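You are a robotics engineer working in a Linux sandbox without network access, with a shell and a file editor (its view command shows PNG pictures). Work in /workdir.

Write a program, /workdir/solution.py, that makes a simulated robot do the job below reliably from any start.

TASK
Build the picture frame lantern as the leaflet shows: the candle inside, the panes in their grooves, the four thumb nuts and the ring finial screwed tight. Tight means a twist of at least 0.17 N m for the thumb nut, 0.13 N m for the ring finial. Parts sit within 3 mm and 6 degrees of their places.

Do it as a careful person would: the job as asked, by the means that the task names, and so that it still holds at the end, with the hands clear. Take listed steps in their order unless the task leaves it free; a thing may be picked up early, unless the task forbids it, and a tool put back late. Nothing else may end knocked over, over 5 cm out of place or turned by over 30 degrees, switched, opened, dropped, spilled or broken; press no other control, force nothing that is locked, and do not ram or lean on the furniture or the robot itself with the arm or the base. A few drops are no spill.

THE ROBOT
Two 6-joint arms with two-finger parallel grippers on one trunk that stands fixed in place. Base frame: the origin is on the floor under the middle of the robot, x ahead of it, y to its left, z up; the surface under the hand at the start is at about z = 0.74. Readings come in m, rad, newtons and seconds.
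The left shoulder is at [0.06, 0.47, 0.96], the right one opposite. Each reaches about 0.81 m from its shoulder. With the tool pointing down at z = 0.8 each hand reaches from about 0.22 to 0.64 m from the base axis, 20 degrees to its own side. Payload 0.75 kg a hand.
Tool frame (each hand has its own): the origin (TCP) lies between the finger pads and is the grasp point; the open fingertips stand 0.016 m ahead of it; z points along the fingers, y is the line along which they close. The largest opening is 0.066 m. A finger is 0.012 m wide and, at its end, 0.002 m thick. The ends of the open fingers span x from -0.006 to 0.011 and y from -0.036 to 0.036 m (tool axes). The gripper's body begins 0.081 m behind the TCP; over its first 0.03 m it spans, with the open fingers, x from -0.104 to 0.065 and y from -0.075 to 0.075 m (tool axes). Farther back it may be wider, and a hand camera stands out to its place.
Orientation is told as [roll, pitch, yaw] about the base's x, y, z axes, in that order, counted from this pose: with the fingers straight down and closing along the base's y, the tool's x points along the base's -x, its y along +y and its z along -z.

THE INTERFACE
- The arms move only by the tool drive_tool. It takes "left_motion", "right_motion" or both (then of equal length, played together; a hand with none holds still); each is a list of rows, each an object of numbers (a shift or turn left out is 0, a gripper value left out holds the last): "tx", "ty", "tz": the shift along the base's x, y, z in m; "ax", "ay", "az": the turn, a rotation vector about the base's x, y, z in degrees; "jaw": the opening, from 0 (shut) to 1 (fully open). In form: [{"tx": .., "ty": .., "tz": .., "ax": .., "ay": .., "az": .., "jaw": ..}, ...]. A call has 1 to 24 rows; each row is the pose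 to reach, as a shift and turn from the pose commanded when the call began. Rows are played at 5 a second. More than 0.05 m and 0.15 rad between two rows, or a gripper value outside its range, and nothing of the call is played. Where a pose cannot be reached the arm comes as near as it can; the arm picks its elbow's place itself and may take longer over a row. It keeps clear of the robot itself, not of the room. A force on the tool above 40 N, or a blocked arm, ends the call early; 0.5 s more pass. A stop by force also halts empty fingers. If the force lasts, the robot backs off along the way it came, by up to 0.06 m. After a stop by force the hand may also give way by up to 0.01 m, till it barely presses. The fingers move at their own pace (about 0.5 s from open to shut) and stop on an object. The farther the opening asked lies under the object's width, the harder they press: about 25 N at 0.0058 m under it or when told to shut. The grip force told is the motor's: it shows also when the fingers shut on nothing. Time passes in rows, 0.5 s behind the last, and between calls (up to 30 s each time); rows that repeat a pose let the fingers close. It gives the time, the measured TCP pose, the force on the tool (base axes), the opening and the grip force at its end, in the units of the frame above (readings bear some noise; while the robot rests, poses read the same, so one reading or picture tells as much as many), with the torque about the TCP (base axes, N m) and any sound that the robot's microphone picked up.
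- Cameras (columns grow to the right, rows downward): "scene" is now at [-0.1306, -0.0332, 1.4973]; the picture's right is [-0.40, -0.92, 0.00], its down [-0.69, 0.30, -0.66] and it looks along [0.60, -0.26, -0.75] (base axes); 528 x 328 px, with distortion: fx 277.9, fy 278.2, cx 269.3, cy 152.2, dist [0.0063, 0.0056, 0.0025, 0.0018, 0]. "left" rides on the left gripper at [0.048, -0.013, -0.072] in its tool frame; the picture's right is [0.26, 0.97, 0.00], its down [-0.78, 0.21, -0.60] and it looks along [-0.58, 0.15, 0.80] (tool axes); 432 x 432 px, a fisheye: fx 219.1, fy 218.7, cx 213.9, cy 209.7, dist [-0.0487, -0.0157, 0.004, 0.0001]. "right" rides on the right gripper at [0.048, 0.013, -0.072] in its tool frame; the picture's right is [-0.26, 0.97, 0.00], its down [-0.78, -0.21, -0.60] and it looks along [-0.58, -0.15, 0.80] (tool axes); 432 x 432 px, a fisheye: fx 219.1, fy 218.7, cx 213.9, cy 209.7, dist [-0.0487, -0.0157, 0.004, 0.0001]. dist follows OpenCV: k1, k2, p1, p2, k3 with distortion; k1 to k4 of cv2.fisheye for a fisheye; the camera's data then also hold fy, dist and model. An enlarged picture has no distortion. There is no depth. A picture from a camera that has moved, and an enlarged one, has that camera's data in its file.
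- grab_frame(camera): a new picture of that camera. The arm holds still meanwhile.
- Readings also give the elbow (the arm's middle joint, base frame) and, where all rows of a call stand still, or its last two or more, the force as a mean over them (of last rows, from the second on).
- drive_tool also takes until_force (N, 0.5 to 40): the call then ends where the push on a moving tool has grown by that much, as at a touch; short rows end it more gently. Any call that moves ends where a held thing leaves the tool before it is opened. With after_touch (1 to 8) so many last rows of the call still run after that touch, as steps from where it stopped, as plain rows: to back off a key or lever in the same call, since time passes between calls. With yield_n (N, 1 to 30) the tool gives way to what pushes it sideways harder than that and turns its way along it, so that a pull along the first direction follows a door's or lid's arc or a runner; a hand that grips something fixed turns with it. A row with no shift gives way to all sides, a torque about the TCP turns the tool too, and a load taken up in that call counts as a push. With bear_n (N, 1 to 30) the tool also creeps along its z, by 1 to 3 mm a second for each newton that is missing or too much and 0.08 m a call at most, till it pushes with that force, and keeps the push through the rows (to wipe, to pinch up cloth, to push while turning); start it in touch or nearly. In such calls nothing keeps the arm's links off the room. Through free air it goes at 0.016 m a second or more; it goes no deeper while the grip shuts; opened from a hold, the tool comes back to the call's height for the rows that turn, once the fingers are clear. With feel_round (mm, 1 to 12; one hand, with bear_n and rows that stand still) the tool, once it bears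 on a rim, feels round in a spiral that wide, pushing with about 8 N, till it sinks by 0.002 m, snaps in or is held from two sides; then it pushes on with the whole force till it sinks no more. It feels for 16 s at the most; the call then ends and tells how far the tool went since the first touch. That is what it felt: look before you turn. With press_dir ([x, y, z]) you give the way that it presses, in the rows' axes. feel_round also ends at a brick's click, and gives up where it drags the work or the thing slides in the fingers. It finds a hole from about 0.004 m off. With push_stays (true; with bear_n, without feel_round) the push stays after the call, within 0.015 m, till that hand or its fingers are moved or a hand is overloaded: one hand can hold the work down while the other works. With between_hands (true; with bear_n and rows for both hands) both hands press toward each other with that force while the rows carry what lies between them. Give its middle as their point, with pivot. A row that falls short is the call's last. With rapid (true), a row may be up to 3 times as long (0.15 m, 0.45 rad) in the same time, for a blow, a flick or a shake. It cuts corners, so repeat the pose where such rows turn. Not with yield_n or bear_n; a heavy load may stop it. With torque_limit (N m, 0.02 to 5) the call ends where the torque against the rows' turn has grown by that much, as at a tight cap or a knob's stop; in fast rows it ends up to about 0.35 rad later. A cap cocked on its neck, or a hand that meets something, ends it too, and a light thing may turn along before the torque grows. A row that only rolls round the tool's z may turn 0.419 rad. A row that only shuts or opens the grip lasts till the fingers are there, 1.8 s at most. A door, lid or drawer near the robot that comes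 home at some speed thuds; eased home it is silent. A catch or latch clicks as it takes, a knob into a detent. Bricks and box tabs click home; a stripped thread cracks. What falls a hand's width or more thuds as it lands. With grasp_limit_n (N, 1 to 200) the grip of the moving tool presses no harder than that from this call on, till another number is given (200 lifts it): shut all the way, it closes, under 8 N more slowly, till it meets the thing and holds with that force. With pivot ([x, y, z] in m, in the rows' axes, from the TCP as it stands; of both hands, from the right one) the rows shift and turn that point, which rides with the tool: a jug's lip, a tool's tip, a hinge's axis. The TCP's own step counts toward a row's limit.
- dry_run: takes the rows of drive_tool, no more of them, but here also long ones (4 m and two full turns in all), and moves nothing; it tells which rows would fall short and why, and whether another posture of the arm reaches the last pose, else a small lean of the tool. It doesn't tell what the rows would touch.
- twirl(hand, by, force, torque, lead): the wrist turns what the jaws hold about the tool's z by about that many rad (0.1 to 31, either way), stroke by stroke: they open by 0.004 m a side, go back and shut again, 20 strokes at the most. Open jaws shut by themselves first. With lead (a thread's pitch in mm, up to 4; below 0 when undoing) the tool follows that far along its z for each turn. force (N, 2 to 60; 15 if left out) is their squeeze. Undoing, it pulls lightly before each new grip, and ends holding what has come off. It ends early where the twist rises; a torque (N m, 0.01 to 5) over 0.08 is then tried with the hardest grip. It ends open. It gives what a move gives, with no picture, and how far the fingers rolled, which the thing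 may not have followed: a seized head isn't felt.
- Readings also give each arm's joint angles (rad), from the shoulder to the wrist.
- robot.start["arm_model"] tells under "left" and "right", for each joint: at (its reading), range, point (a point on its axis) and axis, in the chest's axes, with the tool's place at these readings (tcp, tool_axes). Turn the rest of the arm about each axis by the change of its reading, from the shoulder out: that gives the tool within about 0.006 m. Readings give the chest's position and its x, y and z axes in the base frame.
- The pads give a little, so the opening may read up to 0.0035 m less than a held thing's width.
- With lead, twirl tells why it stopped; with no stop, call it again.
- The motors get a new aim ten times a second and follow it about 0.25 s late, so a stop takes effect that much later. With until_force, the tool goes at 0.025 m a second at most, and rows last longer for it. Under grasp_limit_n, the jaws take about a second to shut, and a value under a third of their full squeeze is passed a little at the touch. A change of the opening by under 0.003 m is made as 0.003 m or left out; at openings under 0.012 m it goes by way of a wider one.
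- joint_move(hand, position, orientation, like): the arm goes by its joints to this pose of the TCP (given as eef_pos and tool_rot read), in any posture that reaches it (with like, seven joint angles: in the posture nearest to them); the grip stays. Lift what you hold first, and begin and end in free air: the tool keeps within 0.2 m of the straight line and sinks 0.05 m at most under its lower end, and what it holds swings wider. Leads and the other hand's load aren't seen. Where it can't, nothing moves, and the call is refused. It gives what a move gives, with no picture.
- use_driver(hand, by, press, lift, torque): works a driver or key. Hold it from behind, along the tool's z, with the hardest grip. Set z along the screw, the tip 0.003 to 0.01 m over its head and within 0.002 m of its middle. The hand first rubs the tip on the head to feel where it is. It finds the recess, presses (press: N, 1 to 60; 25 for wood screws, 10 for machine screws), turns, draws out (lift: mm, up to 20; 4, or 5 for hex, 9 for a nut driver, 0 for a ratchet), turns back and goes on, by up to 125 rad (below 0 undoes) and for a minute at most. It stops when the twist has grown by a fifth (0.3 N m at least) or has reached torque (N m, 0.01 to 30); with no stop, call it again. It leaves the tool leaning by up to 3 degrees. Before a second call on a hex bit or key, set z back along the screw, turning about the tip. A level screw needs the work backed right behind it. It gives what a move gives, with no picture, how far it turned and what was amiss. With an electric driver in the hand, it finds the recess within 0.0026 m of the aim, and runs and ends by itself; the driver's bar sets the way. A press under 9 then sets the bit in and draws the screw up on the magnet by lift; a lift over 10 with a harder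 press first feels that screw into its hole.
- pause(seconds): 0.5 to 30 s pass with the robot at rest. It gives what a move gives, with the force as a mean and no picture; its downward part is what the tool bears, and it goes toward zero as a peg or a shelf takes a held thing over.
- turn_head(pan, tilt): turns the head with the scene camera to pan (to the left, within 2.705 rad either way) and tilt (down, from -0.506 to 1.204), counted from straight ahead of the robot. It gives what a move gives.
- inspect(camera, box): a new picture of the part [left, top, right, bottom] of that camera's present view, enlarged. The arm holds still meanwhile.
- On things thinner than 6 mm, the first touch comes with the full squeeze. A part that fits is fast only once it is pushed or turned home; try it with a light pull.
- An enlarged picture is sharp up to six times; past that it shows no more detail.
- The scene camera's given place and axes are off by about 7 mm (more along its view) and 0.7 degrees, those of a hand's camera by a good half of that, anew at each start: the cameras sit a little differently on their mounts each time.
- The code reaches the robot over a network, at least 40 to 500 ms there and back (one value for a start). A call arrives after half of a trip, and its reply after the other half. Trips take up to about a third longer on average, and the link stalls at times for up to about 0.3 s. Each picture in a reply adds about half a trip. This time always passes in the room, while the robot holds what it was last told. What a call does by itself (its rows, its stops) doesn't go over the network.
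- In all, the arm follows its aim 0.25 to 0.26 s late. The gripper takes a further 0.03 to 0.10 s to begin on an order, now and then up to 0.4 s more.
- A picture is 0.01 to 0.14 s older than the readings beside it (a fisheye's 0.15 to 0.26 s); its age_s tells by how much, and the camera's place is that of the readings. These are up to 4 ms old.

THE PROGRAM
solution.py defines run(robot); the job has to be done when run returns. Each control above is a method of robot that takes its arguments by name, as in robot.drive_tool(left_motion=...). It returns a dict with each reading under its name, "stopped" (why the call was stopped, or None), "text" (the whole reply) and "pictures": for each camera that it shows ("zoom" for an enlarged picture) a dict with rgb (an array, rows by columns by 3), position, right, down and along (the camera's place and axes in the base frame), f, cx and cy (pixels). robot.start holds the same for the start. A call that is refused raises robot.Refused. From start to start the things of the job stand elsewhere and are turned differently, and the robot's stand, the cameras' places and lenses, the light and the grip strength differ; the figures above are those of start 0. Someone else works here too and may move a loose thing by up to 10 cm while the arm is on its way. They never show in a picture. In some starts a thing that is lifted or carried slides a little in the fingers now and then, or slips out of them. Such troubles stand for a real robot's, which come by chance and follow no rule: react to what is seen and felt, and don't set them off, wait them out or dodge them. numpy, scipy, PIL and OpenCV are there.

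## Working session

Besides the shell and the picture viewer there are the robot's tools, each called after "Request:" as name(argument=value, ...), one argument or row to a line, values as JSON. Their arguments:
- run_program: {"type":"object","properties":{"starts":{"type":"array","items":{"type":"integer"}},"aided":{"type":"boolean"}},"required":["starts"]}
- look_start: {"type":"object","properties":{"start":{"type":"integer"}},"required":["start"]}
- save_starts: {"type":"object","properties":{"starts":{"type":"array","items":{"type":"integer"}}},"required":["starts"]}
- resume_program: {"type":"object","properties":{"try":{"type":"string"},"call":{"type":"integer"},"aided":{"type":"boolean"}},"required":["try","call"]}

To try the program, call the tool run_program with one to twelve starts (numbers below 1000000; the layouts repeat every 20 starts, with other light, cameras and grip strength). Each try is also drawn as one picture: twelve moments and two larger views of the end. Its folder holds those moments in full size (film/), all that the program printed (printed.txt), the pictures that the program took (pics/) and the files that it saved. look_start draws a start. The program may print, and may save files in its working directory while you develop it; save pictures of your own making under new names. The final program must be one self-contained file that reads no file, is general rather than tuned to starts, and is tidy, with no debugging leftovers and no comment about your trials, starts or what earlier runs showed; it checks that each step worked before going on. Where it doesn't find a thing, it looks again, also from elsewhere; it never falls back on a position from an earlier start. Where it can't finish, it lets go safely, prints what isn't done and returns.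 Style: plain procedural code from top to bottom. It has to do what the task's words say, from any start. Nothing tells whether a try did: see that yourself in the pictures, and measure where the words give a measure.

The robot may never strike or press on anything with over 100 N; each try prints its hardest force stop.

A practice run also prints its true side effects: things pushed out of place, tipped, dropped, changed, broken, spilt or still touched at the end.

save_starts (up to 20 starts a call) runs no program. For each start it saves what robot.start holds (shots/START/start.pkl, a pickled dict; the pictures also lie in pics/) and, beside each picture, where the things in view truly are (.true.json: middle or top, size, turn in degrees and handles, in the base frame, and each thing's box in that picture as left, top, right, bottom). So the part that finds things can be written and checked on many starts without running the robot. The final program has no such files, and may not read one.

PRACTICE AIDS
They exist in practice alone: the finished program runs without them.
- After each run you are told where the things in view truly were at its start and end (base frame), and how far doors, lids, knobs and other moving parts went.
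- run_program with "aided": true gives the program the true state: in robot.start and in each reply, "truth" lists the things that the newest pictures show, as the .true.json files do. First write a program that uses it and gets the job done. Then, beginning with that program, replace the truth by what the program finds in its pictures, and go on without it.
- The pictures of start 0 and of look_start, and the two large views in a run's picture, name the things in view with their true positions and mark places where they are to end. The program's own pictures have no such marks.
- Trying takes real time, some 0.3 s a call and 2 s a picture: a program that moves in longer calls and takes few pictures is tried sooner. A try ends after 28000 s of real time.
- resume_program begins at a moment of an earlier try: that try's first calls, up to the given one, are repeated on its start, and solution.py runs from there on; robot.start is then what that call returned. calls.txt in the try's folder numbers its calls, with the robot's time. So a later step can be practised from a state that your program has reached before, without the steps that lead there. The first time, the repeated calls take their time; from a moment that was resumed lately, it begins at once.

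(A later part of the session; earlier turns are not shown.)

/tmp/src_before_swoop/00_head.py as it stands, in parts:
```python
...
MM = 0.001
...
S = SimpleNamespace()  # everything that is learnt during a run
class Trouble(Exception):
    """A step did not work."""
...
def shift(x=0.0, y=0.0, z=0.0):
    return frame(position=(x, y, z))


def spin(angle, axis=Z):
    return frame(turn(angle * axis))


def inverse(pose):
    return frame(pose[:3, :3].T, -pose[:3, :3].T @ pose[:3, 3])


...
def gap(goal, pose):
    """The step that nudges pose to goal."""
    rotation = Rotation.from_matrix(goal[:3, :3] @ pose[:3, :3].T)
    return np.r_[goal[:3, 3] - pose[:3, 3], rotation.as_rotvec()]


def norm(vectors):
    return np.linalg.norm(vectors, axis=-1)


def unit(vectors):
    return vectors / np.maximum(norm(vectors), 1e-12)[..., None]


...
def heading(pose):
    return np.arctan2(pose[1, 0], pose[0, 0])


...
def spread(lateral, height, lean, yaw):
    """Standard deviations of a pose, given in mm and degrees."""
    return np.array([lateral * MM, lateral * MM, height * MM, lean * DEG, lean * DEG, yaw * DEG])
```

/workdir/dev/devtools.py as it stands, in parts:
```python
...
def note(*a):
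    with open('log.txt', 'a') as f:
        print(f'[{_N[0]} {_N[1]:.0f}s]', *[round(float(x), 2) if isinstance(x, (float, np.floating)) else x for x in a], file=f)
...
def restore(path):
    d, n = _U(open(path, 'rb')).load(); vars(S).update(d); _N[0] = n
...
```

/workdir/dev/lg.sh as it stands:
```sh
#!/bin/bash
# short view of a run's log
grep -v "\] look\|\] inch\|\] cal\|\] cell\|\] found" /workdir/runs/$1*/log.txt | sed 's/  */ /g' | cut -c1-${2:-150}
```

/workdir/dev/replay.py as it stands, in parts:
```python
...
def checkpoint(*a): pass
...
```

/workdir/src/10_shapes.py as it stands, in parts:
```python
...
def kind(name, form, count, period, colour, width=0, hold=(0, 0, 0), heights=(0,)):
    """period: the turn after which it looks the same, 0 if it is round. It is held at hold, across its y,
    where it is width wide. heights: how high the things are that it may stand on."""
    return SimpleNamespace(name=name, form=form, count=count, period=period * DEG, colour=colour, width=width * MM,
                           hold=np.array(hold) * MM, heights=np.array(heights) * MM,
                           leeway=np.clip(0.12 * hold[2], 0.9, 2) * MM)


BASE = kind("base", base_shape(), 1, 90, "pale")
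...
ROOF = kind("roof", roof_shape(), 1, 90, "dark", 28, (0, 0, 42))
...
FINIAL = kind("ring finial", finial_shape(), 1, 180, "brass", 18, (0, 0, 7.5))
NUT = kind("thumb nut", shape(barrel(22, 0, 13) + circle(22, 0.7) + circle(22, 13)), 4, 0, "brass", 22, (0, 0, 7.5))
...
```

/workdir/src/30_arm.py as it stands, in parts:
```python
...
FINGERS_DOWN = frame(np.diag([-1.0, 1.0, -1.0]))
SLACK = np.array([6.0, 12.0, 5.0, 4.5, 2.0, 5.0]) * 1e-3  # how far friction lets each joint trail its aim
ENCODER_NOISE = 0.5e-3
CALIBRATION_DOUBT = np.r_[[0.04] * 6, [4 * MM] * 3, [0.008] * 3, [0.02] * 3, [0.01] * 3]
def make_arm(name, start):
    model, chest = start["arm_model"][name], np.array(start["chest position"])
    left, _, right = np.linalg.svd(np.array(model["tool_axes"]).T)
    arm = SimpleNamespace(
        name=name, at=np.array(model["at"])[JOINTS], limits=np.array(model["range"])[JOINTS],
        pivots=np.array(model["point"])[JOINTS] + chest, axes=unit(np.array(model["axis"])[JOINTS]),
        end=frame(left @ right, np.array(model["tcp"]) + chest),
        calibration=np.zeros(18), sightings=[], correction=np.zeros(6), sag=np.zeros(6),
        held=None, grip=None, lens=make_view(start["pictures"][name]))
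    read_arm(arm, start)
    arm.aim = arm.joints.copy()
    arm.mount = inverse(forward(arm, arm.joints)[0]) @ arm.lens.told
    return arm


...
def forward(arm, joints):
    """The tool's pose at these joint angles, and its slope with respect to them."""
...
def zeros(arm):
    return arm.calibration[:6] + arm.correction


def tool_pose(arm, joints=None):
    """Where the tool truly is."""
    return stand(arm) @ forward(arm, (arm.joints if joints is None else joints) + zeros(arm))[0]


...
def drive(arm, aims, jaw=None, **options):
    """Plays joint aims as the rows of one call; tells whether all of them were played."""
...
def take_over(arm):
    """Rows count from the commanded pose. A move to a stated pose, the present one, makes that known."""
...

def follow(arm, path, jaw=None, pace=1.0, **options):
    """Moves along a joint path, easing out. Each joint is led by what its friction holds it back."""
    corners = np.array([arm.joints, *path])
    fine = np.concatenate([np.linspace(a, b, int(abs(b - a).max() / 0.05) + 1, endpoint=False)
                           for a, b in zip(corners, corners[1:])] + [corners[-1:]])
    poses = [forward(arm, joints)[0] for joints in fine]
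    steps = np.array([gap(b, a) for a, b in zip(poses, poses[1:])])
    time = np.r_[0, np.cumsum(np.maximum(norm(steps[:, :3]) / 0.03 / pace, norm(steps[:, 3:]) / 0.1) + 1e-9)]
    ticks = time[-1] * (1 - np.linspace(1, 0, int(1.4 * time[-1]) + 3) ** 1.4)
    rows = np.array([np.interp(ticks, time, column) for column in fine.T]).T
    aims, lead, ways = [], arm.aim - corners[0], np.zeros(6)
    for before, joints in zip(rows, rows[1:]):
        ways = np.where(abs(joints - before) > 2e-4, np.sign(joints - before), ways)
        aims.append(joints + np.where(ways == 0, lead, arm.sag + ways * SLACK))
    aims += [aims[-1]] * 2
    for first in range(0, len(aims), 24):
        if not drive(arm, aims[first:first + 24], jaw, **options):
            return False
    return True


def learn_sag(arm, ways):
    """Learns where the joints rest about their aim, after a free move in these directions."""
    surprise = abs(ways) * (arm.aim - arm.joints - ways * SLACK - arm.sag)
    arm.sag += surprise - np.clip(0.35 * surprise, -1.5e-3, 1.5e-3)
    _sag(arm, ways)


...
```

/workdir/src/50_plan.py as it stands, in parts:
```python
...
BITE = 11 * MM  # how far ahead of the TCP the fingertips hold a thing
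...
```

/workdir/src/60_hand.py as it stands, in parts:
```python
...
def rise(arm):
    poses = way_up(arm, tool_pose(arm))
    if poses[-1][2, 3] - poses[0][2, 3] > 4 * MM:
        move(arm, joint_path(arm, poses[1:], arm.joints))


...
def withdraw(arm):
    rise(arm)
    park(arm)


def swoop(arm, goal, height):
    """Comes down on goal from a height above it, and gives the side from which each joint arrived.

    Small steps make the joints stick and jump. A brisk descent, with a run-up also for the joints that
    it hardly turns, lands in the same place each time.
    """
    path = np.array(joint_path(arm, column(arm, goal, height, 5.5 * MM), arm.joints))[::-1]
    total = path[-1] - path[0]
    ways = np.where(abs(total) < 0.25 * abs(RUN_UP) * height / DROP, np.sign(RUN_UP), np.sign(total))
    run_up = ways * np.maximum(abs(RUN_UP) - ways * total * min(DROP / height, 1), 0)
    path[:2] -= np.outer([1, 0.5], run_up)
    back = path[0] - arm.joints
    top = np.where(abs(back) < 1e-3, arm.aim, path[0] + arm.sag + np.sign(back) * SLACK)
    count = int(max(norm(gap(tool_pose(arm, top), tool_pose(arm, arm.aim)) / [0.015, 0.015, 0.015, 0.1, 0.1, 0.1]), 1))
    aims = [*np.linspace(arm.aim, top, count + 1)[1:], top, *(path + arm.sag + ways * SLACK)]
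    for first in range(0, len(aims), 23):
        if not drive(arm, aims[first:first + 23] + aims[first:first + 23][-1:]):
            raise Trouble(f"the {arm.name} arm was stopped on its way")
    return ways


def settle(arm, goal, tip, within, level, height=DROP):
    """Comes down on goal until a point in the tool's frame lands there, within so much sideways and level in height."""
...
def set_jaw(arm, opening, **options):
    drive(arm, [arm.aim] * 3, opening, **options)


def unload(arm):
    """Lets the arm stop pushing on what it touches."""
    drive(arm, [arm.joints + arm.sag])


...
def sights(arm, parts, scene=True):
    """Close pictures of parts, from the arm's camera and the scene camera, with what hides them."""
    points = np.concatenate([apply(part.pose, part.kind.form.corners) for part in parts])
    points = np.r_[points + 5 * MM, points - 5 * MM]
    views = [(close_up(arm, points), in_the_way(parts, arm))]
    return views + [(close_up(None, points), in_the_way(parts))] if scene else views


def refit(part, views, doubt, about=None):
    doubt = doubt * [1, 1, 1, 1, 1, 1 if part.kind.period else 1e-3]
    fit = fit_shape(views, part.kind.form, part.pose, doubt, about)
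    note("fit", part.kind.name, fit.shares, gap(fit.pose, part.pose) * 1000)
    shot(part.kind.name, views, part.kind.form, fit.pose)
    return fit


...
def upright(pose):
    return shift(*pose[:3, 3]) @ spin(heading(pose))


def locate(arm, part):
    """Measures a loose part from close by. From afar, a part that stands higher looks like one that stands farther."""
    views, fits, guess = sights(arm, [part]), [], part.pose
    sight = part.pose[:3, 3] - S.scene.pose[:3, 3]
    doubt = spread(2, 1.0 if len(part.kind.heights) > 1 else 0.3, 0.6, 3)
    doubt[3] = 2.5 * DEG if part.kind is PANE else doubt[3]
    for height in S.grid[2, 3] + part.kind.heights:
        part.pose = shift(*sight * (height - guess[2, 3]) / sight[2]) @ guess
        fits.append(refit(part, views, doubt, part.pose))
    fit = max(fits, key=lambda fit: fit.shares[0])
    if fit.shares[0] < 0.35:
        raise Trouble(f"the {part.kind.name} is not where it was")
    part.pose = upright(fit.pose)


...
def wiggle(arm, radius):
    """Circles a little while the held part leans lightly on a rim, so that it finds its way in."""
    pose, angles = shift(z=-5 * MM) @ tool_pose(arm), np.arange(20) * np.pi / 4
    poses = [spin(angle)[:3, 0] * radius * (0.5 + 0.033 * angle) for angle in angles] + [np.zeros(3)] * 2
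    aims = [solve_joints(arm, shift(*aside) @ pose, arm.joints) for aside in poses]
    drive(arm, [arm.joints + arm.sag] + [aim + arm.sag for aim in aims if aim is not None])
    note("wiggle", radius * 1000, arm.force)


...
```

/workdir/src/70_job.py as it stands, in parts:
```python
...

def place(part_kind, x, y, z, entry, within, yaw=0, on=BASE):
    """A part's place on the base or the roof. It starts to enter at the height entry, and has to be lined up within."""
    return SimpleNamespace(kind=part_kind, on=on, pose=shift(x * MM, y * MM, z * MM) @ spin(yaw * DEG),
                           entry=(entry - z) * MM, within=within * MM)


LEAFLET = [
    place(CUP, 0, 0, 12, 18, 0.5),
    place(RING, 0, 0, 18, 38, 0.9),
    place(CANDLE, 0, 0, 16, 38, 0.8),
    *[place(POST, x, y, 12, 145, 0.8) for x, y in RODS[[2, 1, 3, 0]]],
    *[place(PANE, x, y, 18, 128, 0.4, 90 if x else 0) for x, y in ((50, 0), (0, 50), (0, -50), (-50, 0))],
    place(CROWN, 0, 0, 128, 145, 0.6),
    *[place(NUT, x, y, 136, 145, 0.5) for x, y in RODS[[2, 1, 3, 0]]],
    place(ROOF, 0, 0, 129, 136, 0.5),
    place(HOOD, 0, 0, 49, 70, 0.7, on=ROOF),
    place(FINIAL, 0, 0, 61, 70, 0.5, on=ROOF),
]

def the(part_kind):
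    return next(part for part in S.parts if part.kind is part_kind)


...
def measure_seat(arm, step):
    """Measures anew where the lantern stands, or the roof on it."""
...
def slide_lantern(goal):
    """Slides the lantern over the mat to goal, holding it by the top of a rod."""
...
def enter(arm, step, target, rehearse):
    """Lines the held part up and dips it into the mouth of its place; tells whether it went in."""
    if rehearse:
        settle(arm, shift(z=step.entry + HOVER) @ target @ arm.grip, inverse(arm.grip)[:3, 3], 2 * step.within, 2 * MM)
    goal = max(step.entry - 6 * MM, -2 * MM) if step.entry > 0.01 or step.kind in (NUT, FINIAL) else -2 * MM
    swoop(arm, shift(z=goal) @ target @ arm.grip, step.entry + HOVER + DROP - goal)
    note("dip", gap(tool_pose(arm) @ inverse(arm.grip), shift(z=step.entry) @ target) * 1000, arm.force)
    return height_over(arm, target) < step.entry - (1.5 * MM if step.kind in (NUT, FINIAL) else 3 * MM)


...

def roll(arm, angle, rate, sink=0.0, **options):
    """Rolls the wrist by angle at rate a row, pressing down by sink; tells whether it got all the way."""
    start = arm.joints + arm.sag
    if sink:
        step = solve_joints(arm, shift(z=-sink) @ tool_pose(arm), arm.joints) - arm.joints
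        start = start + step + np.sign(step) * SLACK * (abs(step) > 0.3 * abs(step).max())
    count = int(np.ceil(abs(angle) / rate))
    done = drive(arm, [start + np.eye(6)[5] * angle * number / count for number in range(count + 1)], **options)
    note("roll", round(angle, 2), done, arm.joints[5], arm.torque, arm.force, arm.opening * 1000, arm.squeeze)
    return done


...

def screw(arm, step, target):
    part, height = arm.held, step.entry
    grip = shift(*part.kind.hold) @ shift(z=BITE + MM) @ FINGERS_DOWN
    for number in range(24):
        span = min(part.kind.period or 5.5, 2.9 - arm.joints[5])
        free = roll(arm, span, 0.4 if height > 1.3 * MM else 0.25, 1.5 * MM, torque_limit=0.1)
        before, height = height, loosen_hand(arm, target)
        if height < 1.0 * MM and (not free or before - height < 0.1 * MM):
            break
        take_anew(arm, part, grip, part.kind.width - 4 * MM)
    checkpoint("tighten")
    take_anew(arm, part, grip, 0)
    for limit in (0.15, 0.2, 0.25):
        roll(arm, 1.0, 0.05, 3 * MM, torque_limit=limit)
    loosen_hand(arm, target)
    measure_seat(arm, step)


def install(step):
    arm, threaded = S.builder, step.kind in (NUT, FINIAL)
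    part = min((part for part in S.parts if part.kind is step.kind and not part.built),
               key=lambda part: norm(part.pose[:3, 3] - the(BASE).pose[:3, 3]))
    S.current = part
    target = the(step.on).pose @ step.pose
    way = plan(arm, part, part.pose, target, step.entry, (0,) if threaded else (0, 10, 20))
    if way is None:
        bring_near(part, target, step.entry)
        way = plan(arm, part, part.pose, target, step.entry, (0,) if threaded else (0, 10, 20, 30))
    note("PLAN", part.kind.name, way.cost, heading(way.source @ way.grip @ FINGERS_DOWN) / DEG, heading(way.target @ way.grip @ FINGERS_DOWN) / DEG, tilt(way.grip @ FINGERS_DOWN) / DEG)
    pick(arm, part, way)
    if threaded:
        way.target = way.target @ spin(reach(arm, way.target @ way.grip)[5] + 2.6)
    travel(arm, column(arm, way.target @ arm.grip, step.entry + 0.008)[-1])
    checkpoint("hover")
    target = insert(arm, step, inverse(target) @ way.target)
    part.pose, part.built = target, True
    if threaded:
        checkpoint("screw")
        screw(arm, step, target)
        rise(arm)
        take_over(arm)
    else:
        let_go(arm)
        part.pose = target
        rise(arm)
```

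```bash
cd /workdir; dev/lg.sh 028 200 | grep -v "fit thumb\|take_over"
```

```text
[557 821s] roll 5.5 True 2.9 [-0.01 -0.06 0.1 ] [0.9 1.3 1. ] 21.2 6.9
[559 826s] roll -5.5 True -2.59 [ 0.01 -0.06 -0.04] [ 0.3 -0.1 -1. ] 36.2 0.1
[560 826s] HEIGHT [ 0.19 -0.76 5.13 0.28 -0.31 2.34]
[561 826s] TRUTH [('plate', [0.432, -0.168, 0.878], 180.0, 0), ('b nut', [0.481, -0.119, 0.896], 150.0, 0)]
[561 826s] miss [ 1.05 -0.07 1.48]
[562 828s] settle 0 [-0.04 -0.14 -0.87 -2.42 0.74 0.51] [ -0.19 -17.78 -18.45 -0.12 9.81 1.95]
[564 834s] roll 5.5 True 2.89 [ 0.05 -0.03 0.09] [ 0.8 -0.1 -1.2] 21.2 7.8
[566 838s] roll -5.5 True -2.59 [-0.03 0.02 -0.05] [-1.8 -2.1 -0.6] 36.2 0.2
[567 838s] HEIGHT [ 0.62 -1.32 4.46 0.28 -0.31 3.39]
[568 838s] TRUTH [('plate', [0.432, -0.168, 0.878], 179.0, 0), ('b nut', [0.482, -0.12, 0.895], -158.0, 0)]
[568 838s] miss [1.44 2.19 0.04]
[569 840s] settle 0 [ 0.16 -0.25 0.06 2.34 -0.2 -0.73] [ -0.96 -19.06 -16.22 0.96 7.78 1.55]
[571 846s] roll 5.5 True 2.89 [ 0.11 -0.04 0.05] [-4.3 -3.4 -3.3] 21.2 8.1
[573 851s] roll -5.49 True -2.58 [ 0.02 -0.04 -0.05] [-1.3 -1.6 -0.1] 36.2 0.0
[574 851s] HEIGHT [ 0.67 -2.27 3.25 0.28 -0.31 4.42]
[575 851s] TRUTH [('plate', [0.431, -0.169, 0.878], 179.0, 0), ('b nut', [0.482, -0.12, 0.894], -113.0, 0)]
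[575 851s] miss [0.39 0.34 1.66]
[576 853s] settle 0 [ 0.72 0.85 0.16 -0.43 1.71 -0.63] [ -0.94 -13.64 -27.97 1.47 14.19 1.93]
[577 855s] settle 1 [ 0.5 -0.26 2.03 7.22 -4.22 0.43] [ -2.24 -20.37 -21.14 3.28 7.71 0.17]
[578 857s] settle 2 [-1.1 0.09 -2.95 -5.48 2.88 1.87] [ -0.74 -18.04 -19. 1.75 6.96 0.61]
[579 859s] settle 3 [-0.24 0.93 -0.72 -1.21 2.67 -0.44] [ 0.1 -14.2 -24.89 2.27 10.33 1.68]
[581 865s] roll 5.5 True 2.88 [-0.03 0.02 0.11] [0.8 0. 1.3] 21.4 4.3
[583 869s] roll -5.49 True -2.58 [ 0.07 -0.03 -0.07] [-1.1 -0.7 -0.1] 36.4 0.0
[584 869s] HEIGHT [ 1.26 -3.22 2.65 0.28 -0.31 0.92]
[585 869s] TRUTH [('plate', [0.431, -0.169, 0.878], 179.0, 0), ('b nut', [0.482, -0.12, 0.893], -65.0, 0)]
[585 869s] miss [ 0.01 -0.46 0.08]
[587 875s] roll 5.49 True 2.89 [ 0.04 -0.03 0.08] [-3.3 -2.3 -0.3] 21.2 7.1
[589 880s] roll -5.49 True -2.58 [-0.02 -0.05 -0.04] [-0.8 0. -0.2] 36.4 0.0
[590 880s] HEIGHT [ 0.25 -2.12 1.61 0.28 -0.31 12.76]
[591 880s] TRUTH [('plate', [0.431, -0.168, 0.878], 179.0, 0), ('b nut', [0.481, -0.12, 0.892], -19.0, 0)]
[591 880s] miss [-0.36 -0.32 -0.03]
[593 886s] roll 5.5 True 2.89 [ 0.01 -0.04 0.07] [-2.4 -2.4 0. ] 21.4 7.1
[595 891s] roll -5.5 True -2.58 [ 0.02 -0.08 -0.01] [-1.2 -1.6 -0.2] 36.4 0.1
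[596 891s] HEIGHT [ 0.44 -1.83 0.73 0.28 -0.31 24.17]
[597 891s] TRUTH [('plate', [0.431, -0.168, 0.878], 179.0, 0), ('b nut', [0.482, -0.12, 0.891], 26.0, 0)]
[597 891s] miss [-0.46 -0.84 -2.8 ]
[598 893s] settle 0 [-0.06 -0.64 0.08 1.37 0.97 0.92] [ -0.85 -15.77 -22.16 3.37 9.08 0.01]
[600 899s] roll 5.5 True 2.87 [ 0.04 -0.06 0.05] [2.8 2.1 0.8] 21.2 4.2
[602 904s] roll -5.47 True -2.59 [-0.01 0.06 -0.04] [1.8 0.5 0.5] 36.4 0.1
[603 904s] HEIGHT [ 0.56 -1.81 0.02 0.28 -0.31 -0.79]
[604 904s] TRUTH [('plate', [0.431, -0.168, 0.878], 179.0, 0), ('b nut', [0.482, -0.12, 0.89], 110.0, 0)]
[604 904s] miss [ 0.84 -0.54 2.33]
[605 906s] settle 0 [-0.53 -0.62 -1.45 -5.66 -1.53 -4.41] [ 0.33 -16.17 -17.68 -0.49 7.19 5.31]
[606 907s] settle 1 [ 0.33 -0.05 0.75 4.92 -2.13 0.01] [ -0.57 -19. -13.73 1.06 2.77 4.24]
[608 913s] roll 5.49 True 2.89 [ 0.09 -0.06 0.14] [1.9 1.2 1.6] 21.8 5.5
[610 918s] roll -5.5 True -2.58 [-0.1 0.03 -0.04] [2.1 3.5 2.5] 35.6 0.5
[611 918s] HEIGHT [ 1.06 -1.87 0.08 0.28 -0.31 13.18]
[612 918s] TRUTH [('plate', [0.431, -0.168, 0.878], 179.0, 0), ('b nut', [0.482, -0.12, 0.89], 99.0, 0)]
[613 920s] settle 0 [ 0.41 -0.39 0.58 -0.31 3.92 2.89] [ -1.81 -16.87 -20.21 2.58 9.16 0.66]
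[615 922s] T 0 -2601.61 [ 2.31 -4.88 -16.03 2.68 7.75 13.36] [0.14 0. 0.27] [-1.3 -2.1 1.5] 20.5
[616 924s] T 1 -2581.28 [ 1.81 -4.88 -15.92 4.33 8.08 13.03] [0.19 0.04 0.26] [-1.4 -2.4 2.5] 20.5
[617 925s] T 2 -2558.35 [ 1.93 -5.14 -16.67 4.48 9.34 10.09] [0.11 0.02 0.24] [-0.8 -2.6 3.7] 20.5
[618 926s] T 3 -2538.26 [ 1.82 -7.62 -11.97 4.2 4.68 10.01] [-0.1 0.05 0.2 ] [-2.2 -1.6 2.5] 20.5
[619 927s] T 4 -2518.98 [ 2.15 -6.9 -13.8 3.89 8.38 10.72] [-0.08 0.09 0.24] [3.5 0.7 8.3] 20.5
[620 927s] TRUTH [('plate', [0.431, -0.168, 0.878], 179.0, 0), ('b nut', [0.482, -0.119, 0.89], 99.0, 0)]
[621 929s] T 5 -2498.09 [ 1.54 -6.54 -14.45 5.46 7.48 9.84] [0.17 0. 0.16] [-1.5 -2.3 2.1] 20.5
[622 930s] T 6 -2481.88 [ 2.76 -6.52 -14.47 2.1 7.69 13.62] [-0.05 0.03 0.16] [3.4 1.3 6.1] 20.5
[623 931s] T 7 -2460.67 [ 2.58 -6.37 -15.04 2.75 8.47 12.41] [0.09 0.05 0.17] [ 0.3 -0.1 4.1] 20.5
[624 932s] T 8 -2438.45 [ 2.25 -6.52 -14.96 3.82 8.79 10.19] [0.23 0.08 0.19] [1.5 0.3 5.1] 20.2
[625 933s] T 9 -2415.34 [ 2.08 -6.57 -14.96 4.4 8.57 7.08] [0.11 0.06 0.17] [1.5 1.2 3.8] 20.5
[626 933s] TRUTH [('plate', [0.431, -0.168, 0.878], 179.0, 0), ('b nut', [0.482, -0.119, 0.89], 98.0, 0)]
[627 934s] T 10 -2397.68 [ 2.62 -6.77 -14.51 2.66 7.17 9.43] [ 0.18 -0.05 0.17] [-4.1 -3.4 0.8] 20.5
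[628 936s] T 11 -2379.41 [ 2.17 -7.35 -13.79 3.71 7.95 11.15] [-0.05 0.13 0.2 ] [ 1.8 -0.3 5.8] 20.5
[629 937s] T 12 -2358.18 [ 1.86 -7.37 -13.16 5.13 7.05 9.92] [ 0.18 -0.04 0.23] [-3.5 -4.1 0.9] 20.5
[630 938s] T 13 -2342.19 [ 1.91 -7.41 -13.54 5.6 8.39 13.93] [-0.07 0.08 0.29] [1.8 0.5 5.9] 20.5
[631 939s] T 14 -2319.64 [ 2.65 -7.35 -13.45 4.18 9.08 11.38] [0.06 0.05 0.3 ] [2.9 0.5 3.3] 20.5
[632 939s] TRUTH [('plate', [0.431, -0.168, 0.878], 179.0, 0), ('b nut', [0.482, -0.119, 0.89], 98.0, 0)]
[633 940s] T 15 -2306.01 [ 3.24 -7.24 -13.51 2.6 8.63 17.75] [ 0.15 -0.13 0.32] [-1.4 -1.7 0.2] 20.5
[634 942s] T 16 -2284.63 [ 2.71 -7. -13.21 4.79 8.33 16.38] [ 0.13 -0.15 0.33] [-1. -2.6 0.8] 20.5
[635 943s] T 17 -2254.62 [ 2.8 -7.31 -13. 5.88 8.3 6.37] [0.06 0.09 0.29] [-0.2 -1.3 3.6] 20.5
[636 944s] T 18 -2242.88 [ 3.2 -7.07 -13.47 4.86 9.94 14.62] [-0.04 -0.04 0.33] [3.2 0.6 5. ] 20.5
[637 945s] T 19 -2229.13 [ 3.61 -7.09 -12.96 3.88 8.76 20.87] [ 0.18 -0.14 0.35] [-2.1 -2.4 0.4] 20.5
[638 945s] TRUTH [('plate', [0.431, -0.168, 0.878], 179.0, 0), ('b nut', [0.482, -0.12, 0.89], 97.0, 0)]
[639 946s] T 20 -2203.67 [ 3.74 -7.44 -12.38 4.34 8.19 15.41] [ 0.26 -0.16 0.33] [-2.3 -3.3 0.2] 20.5
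[640 948s] T 21 -2182.15 [ 3.72 -6.71 -14.11 4.7 9.36 13.9 ] [ 0.28 -0.18 0.31] [-2. -3.7 0.7] 20.5
[641 949s] T 22 -2162.57 [ 4.51 -7.36 -12.67 4.26 8.4 14.31] [-0.17 0. 0.31] [3. 1.1 4.3] 20.5
[642 950s] T 23 -2145.1 [ 4.61 -7.67 -12.19 4.53 6.54 16.84] [ 0.16 -0.12 0.32] [-1.9 -3.8 -0.6] 20.7
[643 951s] T 24 -2122.14 [ 4.73 -6.96 -13.76 5.17 9.49 13.88] [ 0.15 -0.15 0.29] [-1.9 -3.6 0.6] 20.7
[644 951s] TRUTH [('plate', [0.43, -0.168, 0.878], 179.0, 0), ('b nut', [0.481, -0.12, 0.89], 96.0, 0)]
[645 952s] T 25 -2095.83 [ 5.11 -7.45 -12.51 5.12 8.49 7.57] [ 0.08 -0.09 0.09] [ 0.5 -1.1 1.1] 20.5
[646 954s] T 26 -2070.29 [ 5.95 -7.44 -12.47 4.48 8.7 2.03] [ 0.06 -0.16 0.13] [-0.2 -1.6 -0.2] 20.5
[647 955s] T 27 -2059.13 [ 6.57 -7.56 -12.35 3.65 8.59 10.88] [-0.15 -0.02 0.17] [ 2. -0.3 5.2] 20.3
[648 956s] T 28 -2039.07 [ 6.53 -8.67 -10.65 4.49 7.59 10.81] [-0.25 0.01 0.18] [2.7 0.5 4.6] 20.3
[649 957s] T 29 -2015.75 [ 6.84 -8.22 -11.1 3.98 7.89 7.49] [-0.18 -0.03 0.17] [ 3.1 -0.6 4.4] 20.3
[650 957s] TRUTH [('plate', [0.43, -0.168, 0.878], 179.0, 0), ('b nut', [0.481, -0.12, 0.89], 96.0, 0)]
```

```bash
cd /workdir; python3 - <<'E'
p='src/30_arm.py'; s=open(p).read()
s=s.replace('''SLACK = np.array([6.0, 12.0, 5.0, 4.5, 2.0, 5.0]) * 1e-3  # how far friction lets each joint trail its aim
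''','''SLACK = np.array([5.5, 11.5, 7.0, 2.5, 1.5, 5.0]) * 1e-3  # how far friction lets each joint trail its aim
SOFTNESS = np.array([0, 38, 30, 95, 30, 0]) * 1e-3  # how far the hand's weight bends each joint, for each m of lever
''')
s=s.replace('''def follow(arm, path''','''def aim_for(arm, joints, ways=0):
    """The aim that brings the joints to these angles against gravity, and against friction if they come these ways."""
    pose, slope = forward(arm, joints)
    levers = slope[2] + np.cross(slope[3:].T, -0.1 * pose[:3, 2])[:, 2]
    return joints + arm.sag + SOFTNESS * levers + SLACK * ways


def follow(arm, path''')
s=s.replace("aims.append(joints + np.where(ways == 0, lead, arm.sag + ways * SLACK))","aims.append(np.where(ways == 0, joints + lead, aim_for(arm, joints, ways)))")
s=s.replace('''    surprise = abs(ways) * (arm.aim - arm.joints - ways * SLACK - arm.sag)
    arm.sag += surprise - np.clip(0.35 * surprise, -1.5e-3, 1.5e-3)''','''    surprise = abs(ways) * (arm.aim - aim_for(arm, arm.joints, ways))
    arm.sag += surprise - np.clip(0.4 * surprise, -4e-3, 4e-3)''')
open(p,'w').write(s)
p='src/60_hand.py'; s=open(p).read()
s=s.replace("path[0] + arm.sag + np.sign(back) * SLACK)","aim_for(arm, path[0], np.sign(back)))")
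s=s.replace("top, *(path + arm.sag + ways * SLACK)]","top, *(aim_for(arm, joints, ways) for joints in path)]")
s=s.replace("drive(arm, [arm.joints + arm.sag])","drive(arm, [aim_for(arm, arm.joints)])")
s=s.replace("drive(arm, [arm.joints + arm.sag] + [aim + arm.sag for aim in aims if aim is not None])","drive(arm, [aim_for(arm, joints) for joints in [arm.joints, *aims] if joints is not None])")
s=s.replace('''    fit = max(fits, key=lambda fit: fit.shares[0])
    if fit.shares[0] < 0.35:''','''    fit = max(fits, key=lambda fit: fit.shares[0])
    if fit.shares[0] < 0.25 or fit.shares.max() < 0.35:''')
open(p,'w').write(s)
p='src/70_job.py'; s=open(p).read()
a=s.index("def roll(arm"); b=s.index("def install(step)")
s=s[:a]+'''def roll(arm, angle, rate=0.4, **options):
    """Rolls the wrist by angle, at rate a row; tells whether it got all the way."""
    count = int(np.ceil(abs(angle) / rate))
    done = drive(arm, [arm.aim + ROLL * angle * (number + 1) / count for number in range(count)], **options)
    note("roll", round(angle, 2), done, arm.joints[5], arm.torque, arm.force, arm.opening * 1000, arm.squeeze)
    return done


def loosen_hand(arm, target):
    """Opens the hand round the screwed part, rolls the wrist back and measures the part; gives its height."""
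    part, period, arm.held = arm.held, arm.held.kind.period, None
    drive(arm, [aim_for(arm, arm.joints)] * 3, np.ptp(part.kind.form.corners[:, 0]) + 0.014)
    back = (arm.joints[5] + 2.7) // period * period if period else arm.joints[5] + 2.6
    if back > 0.1:
        roll(arm, -back)
        arm.drags.append(-arm.torque[2])
    part.pose = upright(part.pose)
    views = sights(arm, [part], False)
    fit = refit(part, views, spread(1.5, 1.5, 0.3, 6))
    fit = fit if fit.share > 0.45 else refit(part, views, spread(4, 2, 0.3, 15))
    if fit.share < 0.3:
        raise Trouble(f"the {part.kind.name} is off its thread")
    part.pose = upright(fit.pose) @ spin(back)
    note("HEIGHT", gap(part.pose, target) * 1000)
    return part.pose[2, 3] - target[2, 3]


def take_anew(arm, part, squeeze):
    goal = part.pose @ shift(*part.kind.hold)
    goal = (goal if part.kind.period else shift(*goal[:3, 3]) @ spin(heading(tool_pose(arm) @ FINGERS_DOWN)))
    goal = goal @ shift(z=BITE + MM) @ FINGERS_DOWN
    miss = gap(goal, tool_pose(arm))
    if norm(miss[:2]) > 1.0 * MM or abs(miss[2]) > 2 * MM or norm(miss[3:]) > 0.1:
        settle(arm, goal, BITE * Z, 1.0 * MM, 2 * MM)
    set_jaw(arm, 0, grasp_limit_n=squeeze)
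    arm.held, arm.grip = part, inverse(part.pose) @ tool_pose(arm)


def tighten(arm, wanted):
    """Turns on in small steps until the twist is well over wanted or the fingers slip; gives the twist reached."""
    twists, drag, slipped = [0, 0], np.median(arm.drags), 0
    while arm.joints[5] < 2.7 and twists[-2] < 1.4 * wanted and slipped < (0.45 if arm.held.kind.period else 1.0):
        angle = 0.08 if twists[-1] > 0.08 else 0.25
        slipped += angle if twists[-1] > 0.08 else 0
        roll(arm, angle, 0.06)
        twists = sorted(twists + [arm.torque[2] - drag])
    note("TWIST", drag, np.array(twists[-6:]), slipped)
    return twists[-2]


def screw(arm, step, target):
    """Runs the held part down its thread with a grip that slips at the seat, then tightens it."""
    part, heights, twist = arm.held, [step.entry] * 3, 0
    stroke_angle = part.kind.period or 5.5
    set_jaw(arm, 0, grasp_limit_n=LIGHT_GRIP)
    roll(arm, min(stroke_angle, 2.9 - arm.joints[5]))
    for _ in range(26):
        heights.append(loosen_hand(arm, target))
        if twist > 1.1 * step.twist:
            return
        stalled = heights[-1] > heights[-3] - 0.3 * MM
        if stalled and heights[-1] > 2 * MM and heights[-1] > heights[-4] - 0.5 * MM:
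            raise Trouble(f"the {part.kind.name} does not run down its thread")
        if heights[-1] < (0.8 * MM if part.kind.period else 0.4 * MM) or twist > 0.08 or stalled and heights[-1] < 2 * MM:
            take_anew(arm, part, HARDEST_GRIP)
            twist = tighten(arm, step.twist)
        else:
            take_anew(arm, part, LIGHT_GRIP)
            roll(arm, min(stroke_angle, 2.9 - arm.joints[5]), torque_limit=0.2)
    raise Trouble(f"the {part.kind.name} does not get tight")


'''+s[b:]
s=s.replace("def place(part_kind, x, y, z, entry, within, yaw=0, on=BASE):","LIGHT_GRIP, HARDEST_GRIP = 6, 200\nROLL = np.eye(6)[5]\n\n\ndef place(part_kind, x, y, z, entry, within, yaw=0, on=BASE, twist=0):")
s=s.replace("entry=(entry - z) * MM, within=within * MM)","entry=(entry - z) * MM, within=within * MM, twist=twist)")
s=s.replace("place(NUT, x, y, 136, 145, 0.5)","place(NUT, x, y, 136, 145, 0.5, twist=0.17)").replace("70, 0.5, on=ROOF),\n]","70, 0.5, on=ROOF, twist=0.13),\n]")
s=s.replace("    goal = max(step.entry - 6 * MM, -2 * MM) if step.entry > 0.01 or step.kind in (NUT, FINIAL) else -2 * MM","    goal = step.entry - 4.5 * MM if step.twist else step.entry - 6 * MM if step.entry > 0.01 else -2 * MM")
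s=s.replace('''        screw(arm, step, target)
        rise(arm)
        take_over(arm)''','''        screw(arm, step, target)
        rise(arm)
        measure_seat(arm, step)
        take_over(arm)''')
open(p,'w').write(s)
p='src/30_arm.py'; s=open(p).read()
s=s.replace("held=None, grip=None,","drags=[0.05], held=None, grip=None,")
open(p,'w').write(s)
E
grep -n "arm.sag" src/*.py | grep -v note
cat > dev/e5.py <<'E'
def run(robot):
    S.robot=robot; restore('/workdir/runs/025_start4/cp_0516_step12.pkl'); arm=S.builder
    for a in S.arms: a.sag=np.zeros(6); a.drags=[0.05]
    base=the(BASE)
    slide_lantern(shift(*0.028*unit((arm.pivots[1]-base.pose[:3,3])*[1,1,0]))@base.pose)
    while S.done<19:
        checkpoint(f'step{S.done}'); install(LEAFLET[S.done]); S.done+=1
    for a in S.arms: withdraw(a)
E
dev/build.sh dev/e5.py
```

```text
src/30_arm.py:171:    return joints + arm.sag + SOFTNESS * levers + SLACK * ways
src/30_arm.py:198:    arm.sag += surprise - np.clip(0.4 * surprise, -4e-3, 4e-3)
```

Request:
resume_program(
  try="025_start4",
  call=516,
)

```text
start 4: the program crashed; ended at 1322 s after 317 calls; force stops 0; side effects: none; picture: runs/029_start4/film.png
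truly, at the start (base frame, m): candle cup middle [0.353, 0.108, 0.759], turned -90.0 degrees; beaded ring middle [0.383, 0.008, 0.761], turned -90.0 degrees; unlit candle middle [0.353, 0.188, 0.776], turned -90.0 degrees; grooved post middle [0.368, -0.297, 0.804], turned -90.0 degrees; framed pane middle [0.488, -0.316, 0.8], turned 0.0 degrees; grooved post middle [0.368, -0.357, 0.804], turned -90.0 degrees; framed pane middle [0.488, -0.371, 0.8], turned 0.0 degrees; grooved post middle [0.368, -0.417, 0.804], turned -90.0 degrees; framed pane middle [0.488, -0.426, 0.8], turned 0.0 degrees; grooved post middle [0.368, -0.477, 0.804], turned -90.0 degrees; framed pane middle [0.488, -0.481, 0.8], turned 0.0 degrees; lantern crown plate middle [0.478, 0.158, 0.762], turned -90.0 degrees; lantern roof middle [0.498, 0.008, 0.781], turned -90.0 degrees; round hood middle [0.288, 0.008, 0.752], turned -90.0 degrees; thumb nut middle [0.283, -0.297, 0.754], turned -90.0 degrees; thumb nut middle [0.283, -0.357, 0.754], turned -90.0 degrees
truly, at the end (base frame, m): candle cup middle [0.421, -0.168, 0.771], turned -92.0 degrees; beaded ring middle [0.421, -0.168, 0.769], turned -83.0 degrees; unlit candle middle [0.421, -0.168, 0.792], turned -94.0 degrees; grooved post middle [0.474, -0.122, 0.816], turned -95.0 degrees; framed pane middle [0.47, -0.172, 0.818], turned 86.0 degrees; grooved post middle [0.467, -0.222, 0.816], turned -95.0 degrees; framed pane middle [0.425, -0.118, 0.818], turned -4.0 degrees; grooved post middle [0.374, -0.115, 0.816], turned -92.0 degrees; grooved post middle [0.367, -0.215, 0.816], turned -94.0 degrees; framed pane middle [0.371, -0.165, 0.818], turned -94.0 degrees; lantern crown plate middle [0.421, -0.168, 0.878], turned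 176.0 degrees; lantern roof middle [0.498, 0.008, 0.781], turned -90.0 degrees; round hood middle [0.288, 0.008, 0.752], turned -90.0 degrees; thumb nut middle [0.474, -0.122, 0.89], turned 96.0 degrees; thumb nut middle [0.467, -0.222, 0.89], turned 85.0 degrees; thumb nut middle [0.374, -0.115, 0.89], turned 104.0 degrees
Traceback (most recent call last):
  File "solution.py", line 1617, in run
    checkpoint(f'step{S.done}'); install(LEAFLET[S.done]); S.done+=1
                                 ~~~~~~~^^^^^^^^^^^^^^^^^
  File "solution.py", line 1554, in install
    pick(arm, part, way)
    ~~~~^^^^^^^^^^^^^^^^
  File "solution.py", line 1275, in pick
    settle(arm, goal, pads, 1.0 * MM, part.kind.leeway, above)
    ~~~~~~^^^^^^^^^^^^^^^^^^^^^^^^^^^^^^^^^^^^^^^^^^^^^^^^^^^^
  File "solution.py", line 1182, in settle
    learn_sag(arm, swoop(arm, goal, DROP if attempt else height))
                   ~~~~~^^^^^^^^^^^^^^^^^^^^^^^^^^^^^^^^^^^^^^^^
  File "solution.py", line 1164, in swoop
    path = np.array(joint_path(arm, column(arm, goal, height, 5.5 * MM), arm.joints))[::-1]
                    ~~~~~~~~~~^^^^^^^^^^^^^^^^^^^^^^^^^^^^^^^^^^^^^^^^^^^^^^^^^^^^^^
  File "solution.py", line 1133, in joint_path
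    raise Trouble("a pose is out of reach")
<run_path>.Trouble: a pose is out of reach
```

```bash
cd /workdir; dev/lg.sh 029 130 | grep -v "fit thumb\|take_over\|roll\|closed\|\] grip" | cut -d' ' -f1,3-
```

```text
[520 seat [0.59 0.61] [ 0.69 0.33 0.03 -0.16 0.19 0.33]
[521 settle 0 [ 0.8 -0.2 0.49 2.86 -2.65 -3.65] [-1.06 -3.35 1.43 0.37 -2.6 0.99]
[522 slide right [-50.65 -50.32 153.25] 5.0
[523 lifted [-0.71 -0.42 2.37 -5.18 7.37 -0.44] [ 1.4 0.4 -7. ] 5.0
[524 slid [-0.05 -1.45 1.3 -2.22 5.23 -4.17] [ 4.4 4.6 -6.3] 5.0
[530 seat [0.62 0.61] [ 0.26 0.19 -0.01 -0.19 0.08 -3.97]
[530 PLAN thumb nut 0.53 0.02 -0.01 0.0
[535 settle 0 [-0.64 0.22 0.52 -2.5 0.49 -3.36] [ 0.89 -4.97 -3.67 -1.49 5.53 6.5 ]
[536 settle 0 [ 0.7 0.13 0.04 3.02 -1.85 -1.2 ] [-0.36 -5.14 -3.53 0.1 3.54 4.58]
[548 seat [0.63 0.58] [-0.04 0.09 -0.03 -0.17 0.18 0.68]
[549 settle 0 [ 0.12 1.37 -0.45 1.03 -1.99 4.58] [ 0.81 3.81 -13.33 -0.2 7.3 3.02]
[550 settle 1 [ 0.48 -0.88 -0.64 0.29 0.52 -3.4 ] [ -0.39 3.44 -11.36 0.14 5.82 3.85]
[551 dip [ 0.26 0.49 -0.57 -2.18 -3.76 1.36] [ 0.7 -0.1 8. ]
[552 dip [ 0. -0.23 -3.47 1.99 -1.71 -0.88] [2.5 0.9 6.2]
[557 HEIGHT [-0.3 -0.31 4.79 0.36 -0.26 5.55]
[558 settle 0 [-0.48 -0.45 -0.48 -2.44 1.5 2.98] [ -0.22 3.32 -10.14 -0.4 6.38 2.27]
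[563 HEIGHT [ 0.5 0.48 3.91 0.36 -0.25 26.76]
[564 settle 0 [ 0.33 -0.72 0.12 4.39 1.99 2.45] [-2.12 1.74 -7.46 2.42 4.46 -1.32]
[569 HEIGHT [ 0.19 0.1 3.14 0.37 -0.25 46.44]
[570 settle 0 [ 0.43 0.5 0.24 -6.46 0.65 -3.38] [ -0.96 6.59 -19.24 -0.33 12.81 2.13]
[575 HEIGHT [-1.52 0.75 2.16 0.37 -0.25 57.9 ]
[580 HEIGHT [-1.32 -1.03 1.23 0.37 -0.25 56.4 ]
[581 settle 0 [-1.52 0.16 -1.26 2.95 -1.63 4.23] [-0.03 1.85 -4.35 0.39 2.72 0.47]
[582 settle 1 [-0.07 0.72 2.64 5.1 -2.42 -4.78] [ 0.09 -1. -4.42 1.8 2.54 3.31]
[583 settle 2 [-0.55 -0.2 0.64 -0.94 -0.42 3.73] [ 0.54 -2.65 -2.65 1.19 2.6 1.58]
[588 HEIGHT [-2.18 1.24 0.88 0.37 -0.24 79.7 ]
[589 settle 0 [ 0.84 0.35 -0.51 -2.03 3.6 0.16] [ 0.05 2.59 -13.1 1.69 8.44 0.93]
[594 HEIGHT [-3.63 1.86 -0.36 0.37 -0.24 91.38]
[597 TWIST 0.06 [0. 0. 0.27 0.28] 0.08
[600 HEIGHT [ -2.56 2.16 -0.22 0.37 -0.24 101.04]
[603 seat [0.65 0.6 ] [-1.94 1.37 -0.06 -0.19 0.11 19.13]
[604 PLAN thumb nut 0.02 0.0 1.13 0.0
[612 settle 0 [ 2.12 0.21 0.76 -0.73 -5.76 4.42] [-0.17 -3.12 -0.66 -2.2 -1.56 1.42]
[613 settle 1 [ 0.67 0.59 1.16 1.91 -2.55 -2.49] [ 0.08 -5.46 -1.42 -1.55 -0.39 2.61]
[614 settle 0 [ 0.38 -0.71 0.31 0.4 3.28 2.21] [-2.78 -5.58 -2.73 1.18 2.66 -4.51]
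[626 seat [0.71 0.62] [ 0.06 -0.21 -0.05 -0.12 0.04 -0.95]
[627 settle 0 [-0.54 0.03 1.11 1.18 -2.14 -4.42] [-2.38 -1.71 -0.73 1.1 0.57 -1.43]
[628 dip [-0.25 -0.34 -3.76 -2.37 2.63 6.17] [ 0.4 -0.5 5.5]
[633 HEIGHT [-0.16 -0.42 5.1 0.68 -0.4 9.32]
[634 settle 0 [-0.71 1.22 0.38 -5.76 1.79 -3.02] [ 0.38 0.12 -4.67 -1.43 5.4 3.83]
[635 settle 1 [ 0.71 -0.53 1.06 5.63 -5.65 3.26] [-1.08 -3.26 -1.1 -0.31 0.53 0.11]
[640 HEIGHT [-0.39 -0.34 4. 0.68 -0.39 23.98]
[641 settle 0 [1.32 0.17 0.66 0.9 0.54 1.65] [-2.03 -1.17 -6.11 0.36 3.4 -2.01]
[642 settle 1 [-0.05 0.58 0.15 2.53 -0.32 -1.51] [-1.91 -1.41 -6.01 1.61 2.57 -1.32]
[647 HEIGHT [-0.33 -0.87 3.08 0.68 -0.39 37.77]
[652 HEIGHT [-0.67 -0.65 2.23 0.68 -0.39 35.4 ]
[653 settle 0 [-1.73 -0.42 -1.1 0.42 1.89 -4.7 ] [-1.58 -3.62 0.23 2.45 -0.48 1.61]
[654 settle 1 [-0.34 0.54 -0.75 0.3 2.12 1.28] [-1.15 -2.46 -0.18 3.32 -0.23 1.03]
[659 HEIGHT [-0.2 -0.46 1.35 0.69 -0.38 50.61]
[660 settle 0 [ 0.5 0.48 -0.65 -3.04 1.21 0.6 ] [-0.48 0.48 -3.88 2.08 2.08 1.69]
[665 HEIGHT [-0.09 -0.85 0.63 0.69 -0.38 67. ]
[670 HEIGHT [-1.05 -1.46 -0.1 0.69 -0.38 63.15]
[671 settle 0 [-0.04 -0.87 0.81 -0.75 -1.03 -1.23] [-1.06 -1.24 -2.6 1.33 2.25 2.06]
[674 TWIST 0.05 [0. 0. 0.27 0.32] 0.08
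[677 HEIGHT [-1.04 -1.63 0.04 0.69 -0.37 88.87]
[680 seat [0.67 0.6 ] [ -0.48 -0.45 -0.05 -0.28 0.03 -11.29]
[681 PLAN thumb nut 0.02 0.01 0.43 0.0
[689 settle 0 [ 1.32 -0.81 0.22 -0.92 -1.4 7.63] [-3.26 -4.95 -1.83 -0.62 -0.28 -2.92]
[690 settle 1 [ 0.6 1.02 0.11 -0.76 0.66 -3.18] [-0.71 -4.22 -3.99 -1.6 1.6 2.45]
[702 seat [0.6 0.65] [ 0.07 -0.05 -0.03 -0.12 0.05 1.09]
[703 settle 0 [-0.19 0.21 0.82 2.43 -0.45 2.45] [-0.7 -1.04 -2.19 -0.78 1.11 0.76]
[704 dip [-0.25 -0.31 -2.88 -1.82 0.32 2.53] [-0.7 -1.2 8.6]
[709 HEIGHT [ 0.03 1.57 5.02 1.07 -0.49 14.58]
[710 settle 0 [-0.26 0.13 -0.54 1.51 -2.63 -2.6 ] [-0.1 -2.05 0.64 -1.4 -2.44 3.11]
[715 HEIGHT [-1.15 0.16 4.58 1.07 -0.49 21.17]
[716 settle 0 [-0.13 0.25 -0.01 -1.54 2.9 -0.24] [-0.07 -0.57 -1.82 -0.66 0.38 3.05]
[721 HEIGHT [-4.98 2.4 3.84 1.08 -0.48 37.51]
[722 settle 0 [ 0.98 0.01 -0.07 -0.57 4.74 2.72] [-1.86 2.22 -6.37 1.41 4.23 -1.02]
[727 HEIGHT [-5.65 2.74 2.49 1.08 -0.46 58.7 ]
[728 settle 0 [-1.61 -0.09 -0.16 1.1 -2.45 0.69] [-0.1 -0.89 -0.77 0.68 0.32 0.56]
[729 settle 1 [-0.03 0.26 -0.16 0.12 -1.3 0.5 ] [ 0.38 -0.83 -0.54 0.1 -0.54 0.91]
[734 HEIGHT [-5.7 2.34 1.67 1.09 -0.46 74.97]
[739 HEIGHT [-5.89 2.12 1.03 1.08 -0.46 72.52]
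[744 HEIGHT [-6.52 2.23 -0.11 1.09 -0.46 74.28]
[747 TWIST 0.04 [0. 0. 0.25 0.31] 0.08
[750 HEIGHT [-6.55 2.2 0.04 1.09 -0.45 82.8 ]
[753 seat [0.63 0.64] [-5.53 3.41 -0.02 -0.13 0.05 13.64]
[754 PLAN thumb nut 0.03 0.02 1.27 0.0
[762 settle 0 [ 1.83 -0.27 -0.47 -1.44 -1.14 5.3 ] [ 0.59 -1.43 -5.2 -2.19 1.39 0.07]
[763 settle 1 [-0.24 0.04 0.61 0.56 -2.05 -1.14] [ 0.34 -3.71 -3.81 -1.19 1.06 -0.42]
[775 seat [0.66 0.64] [ 0.09 0.03 -0.02 -0.2 0.02 1.17]
[776 settle 0 [ 1.29 -0.72 0.7 3.38 -1.35 -1.1 ] [-2.26 -4.65 1.81 -0.02 -2.82 -2.83]
[777 settle 1 [ 0.19 0.93 -0.26 2.65 -3.18 -0.22] [-1.38 -4.72 2.47 -0.05 -5.91 -1.79]
[778 dip [-0.46 -0.5 -3.42 2.9 1.93 2.06] [ 0. -0.3 6.7]
[783 HEIGHT [-1.29 -1.32 4.79 1.41 -0.55 3.78]
[784 settle 0 [-1.16 -0.05 0.32 -4.37 4.53 -1.09] [-0.19 -4.27 1.1 -0.38 -1.2 0.2 ]
[785 settle 1 [-0.87 0.3 -0.06 0.77 3.21 -1.49] [ 0.16 -4.32 1.32 1.39 -0.17 0.69]
[790 HEIGHT [-2.58 -1.17 3.87 1.41 -0.54 8.48]
[795 HEIGHT [-5.32 -2.67 3.05 1.41 -0.55 7.3 ]
[800 HEIGHT [-5.72 -2.7 2.5 1.41 -0.54 11.35]
[805 HEIGHT [-6.7 -2.86 1.6 1.41 -0.54 15.59]
[810 HEIGHT [-7. -3. 0.72 1.41 -0.54 8.54]
[815 HEIGHT [-7.35 -2.99 -0.05 1.41 -0.54 14.65]
[816 settle 0 [ 0.96 0.38 -0.58 -2.03 -5.71 0.74] [ 1.34 -3.24 0.99 -2.15 -2.78 2.99]
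[817 settle 1 [ 0.14 -0.28 -0.74 -2.59 2.87 -0.48] [ 0.92 -1.29 -0.26 -2.23 -1.15 2.9 ]
[821 TWIST 0.04 [0. 0. 0.19 0.28 0.29] 0.16
[824 HEIGHT [-7.35 -3.44 0.14 1.42 -0.52 41.75]
[827 seat [0.59 0.59] [ -3.15 -6.29 -0.02 -0.14 0.03 -78.27]
[828 PLAN roof 8.22 90.8 -3.11 20.0
[833 fit roof [0.71 0.66] [ 0.33 0.19 -0.25 0.86 0.18 0.24]
```

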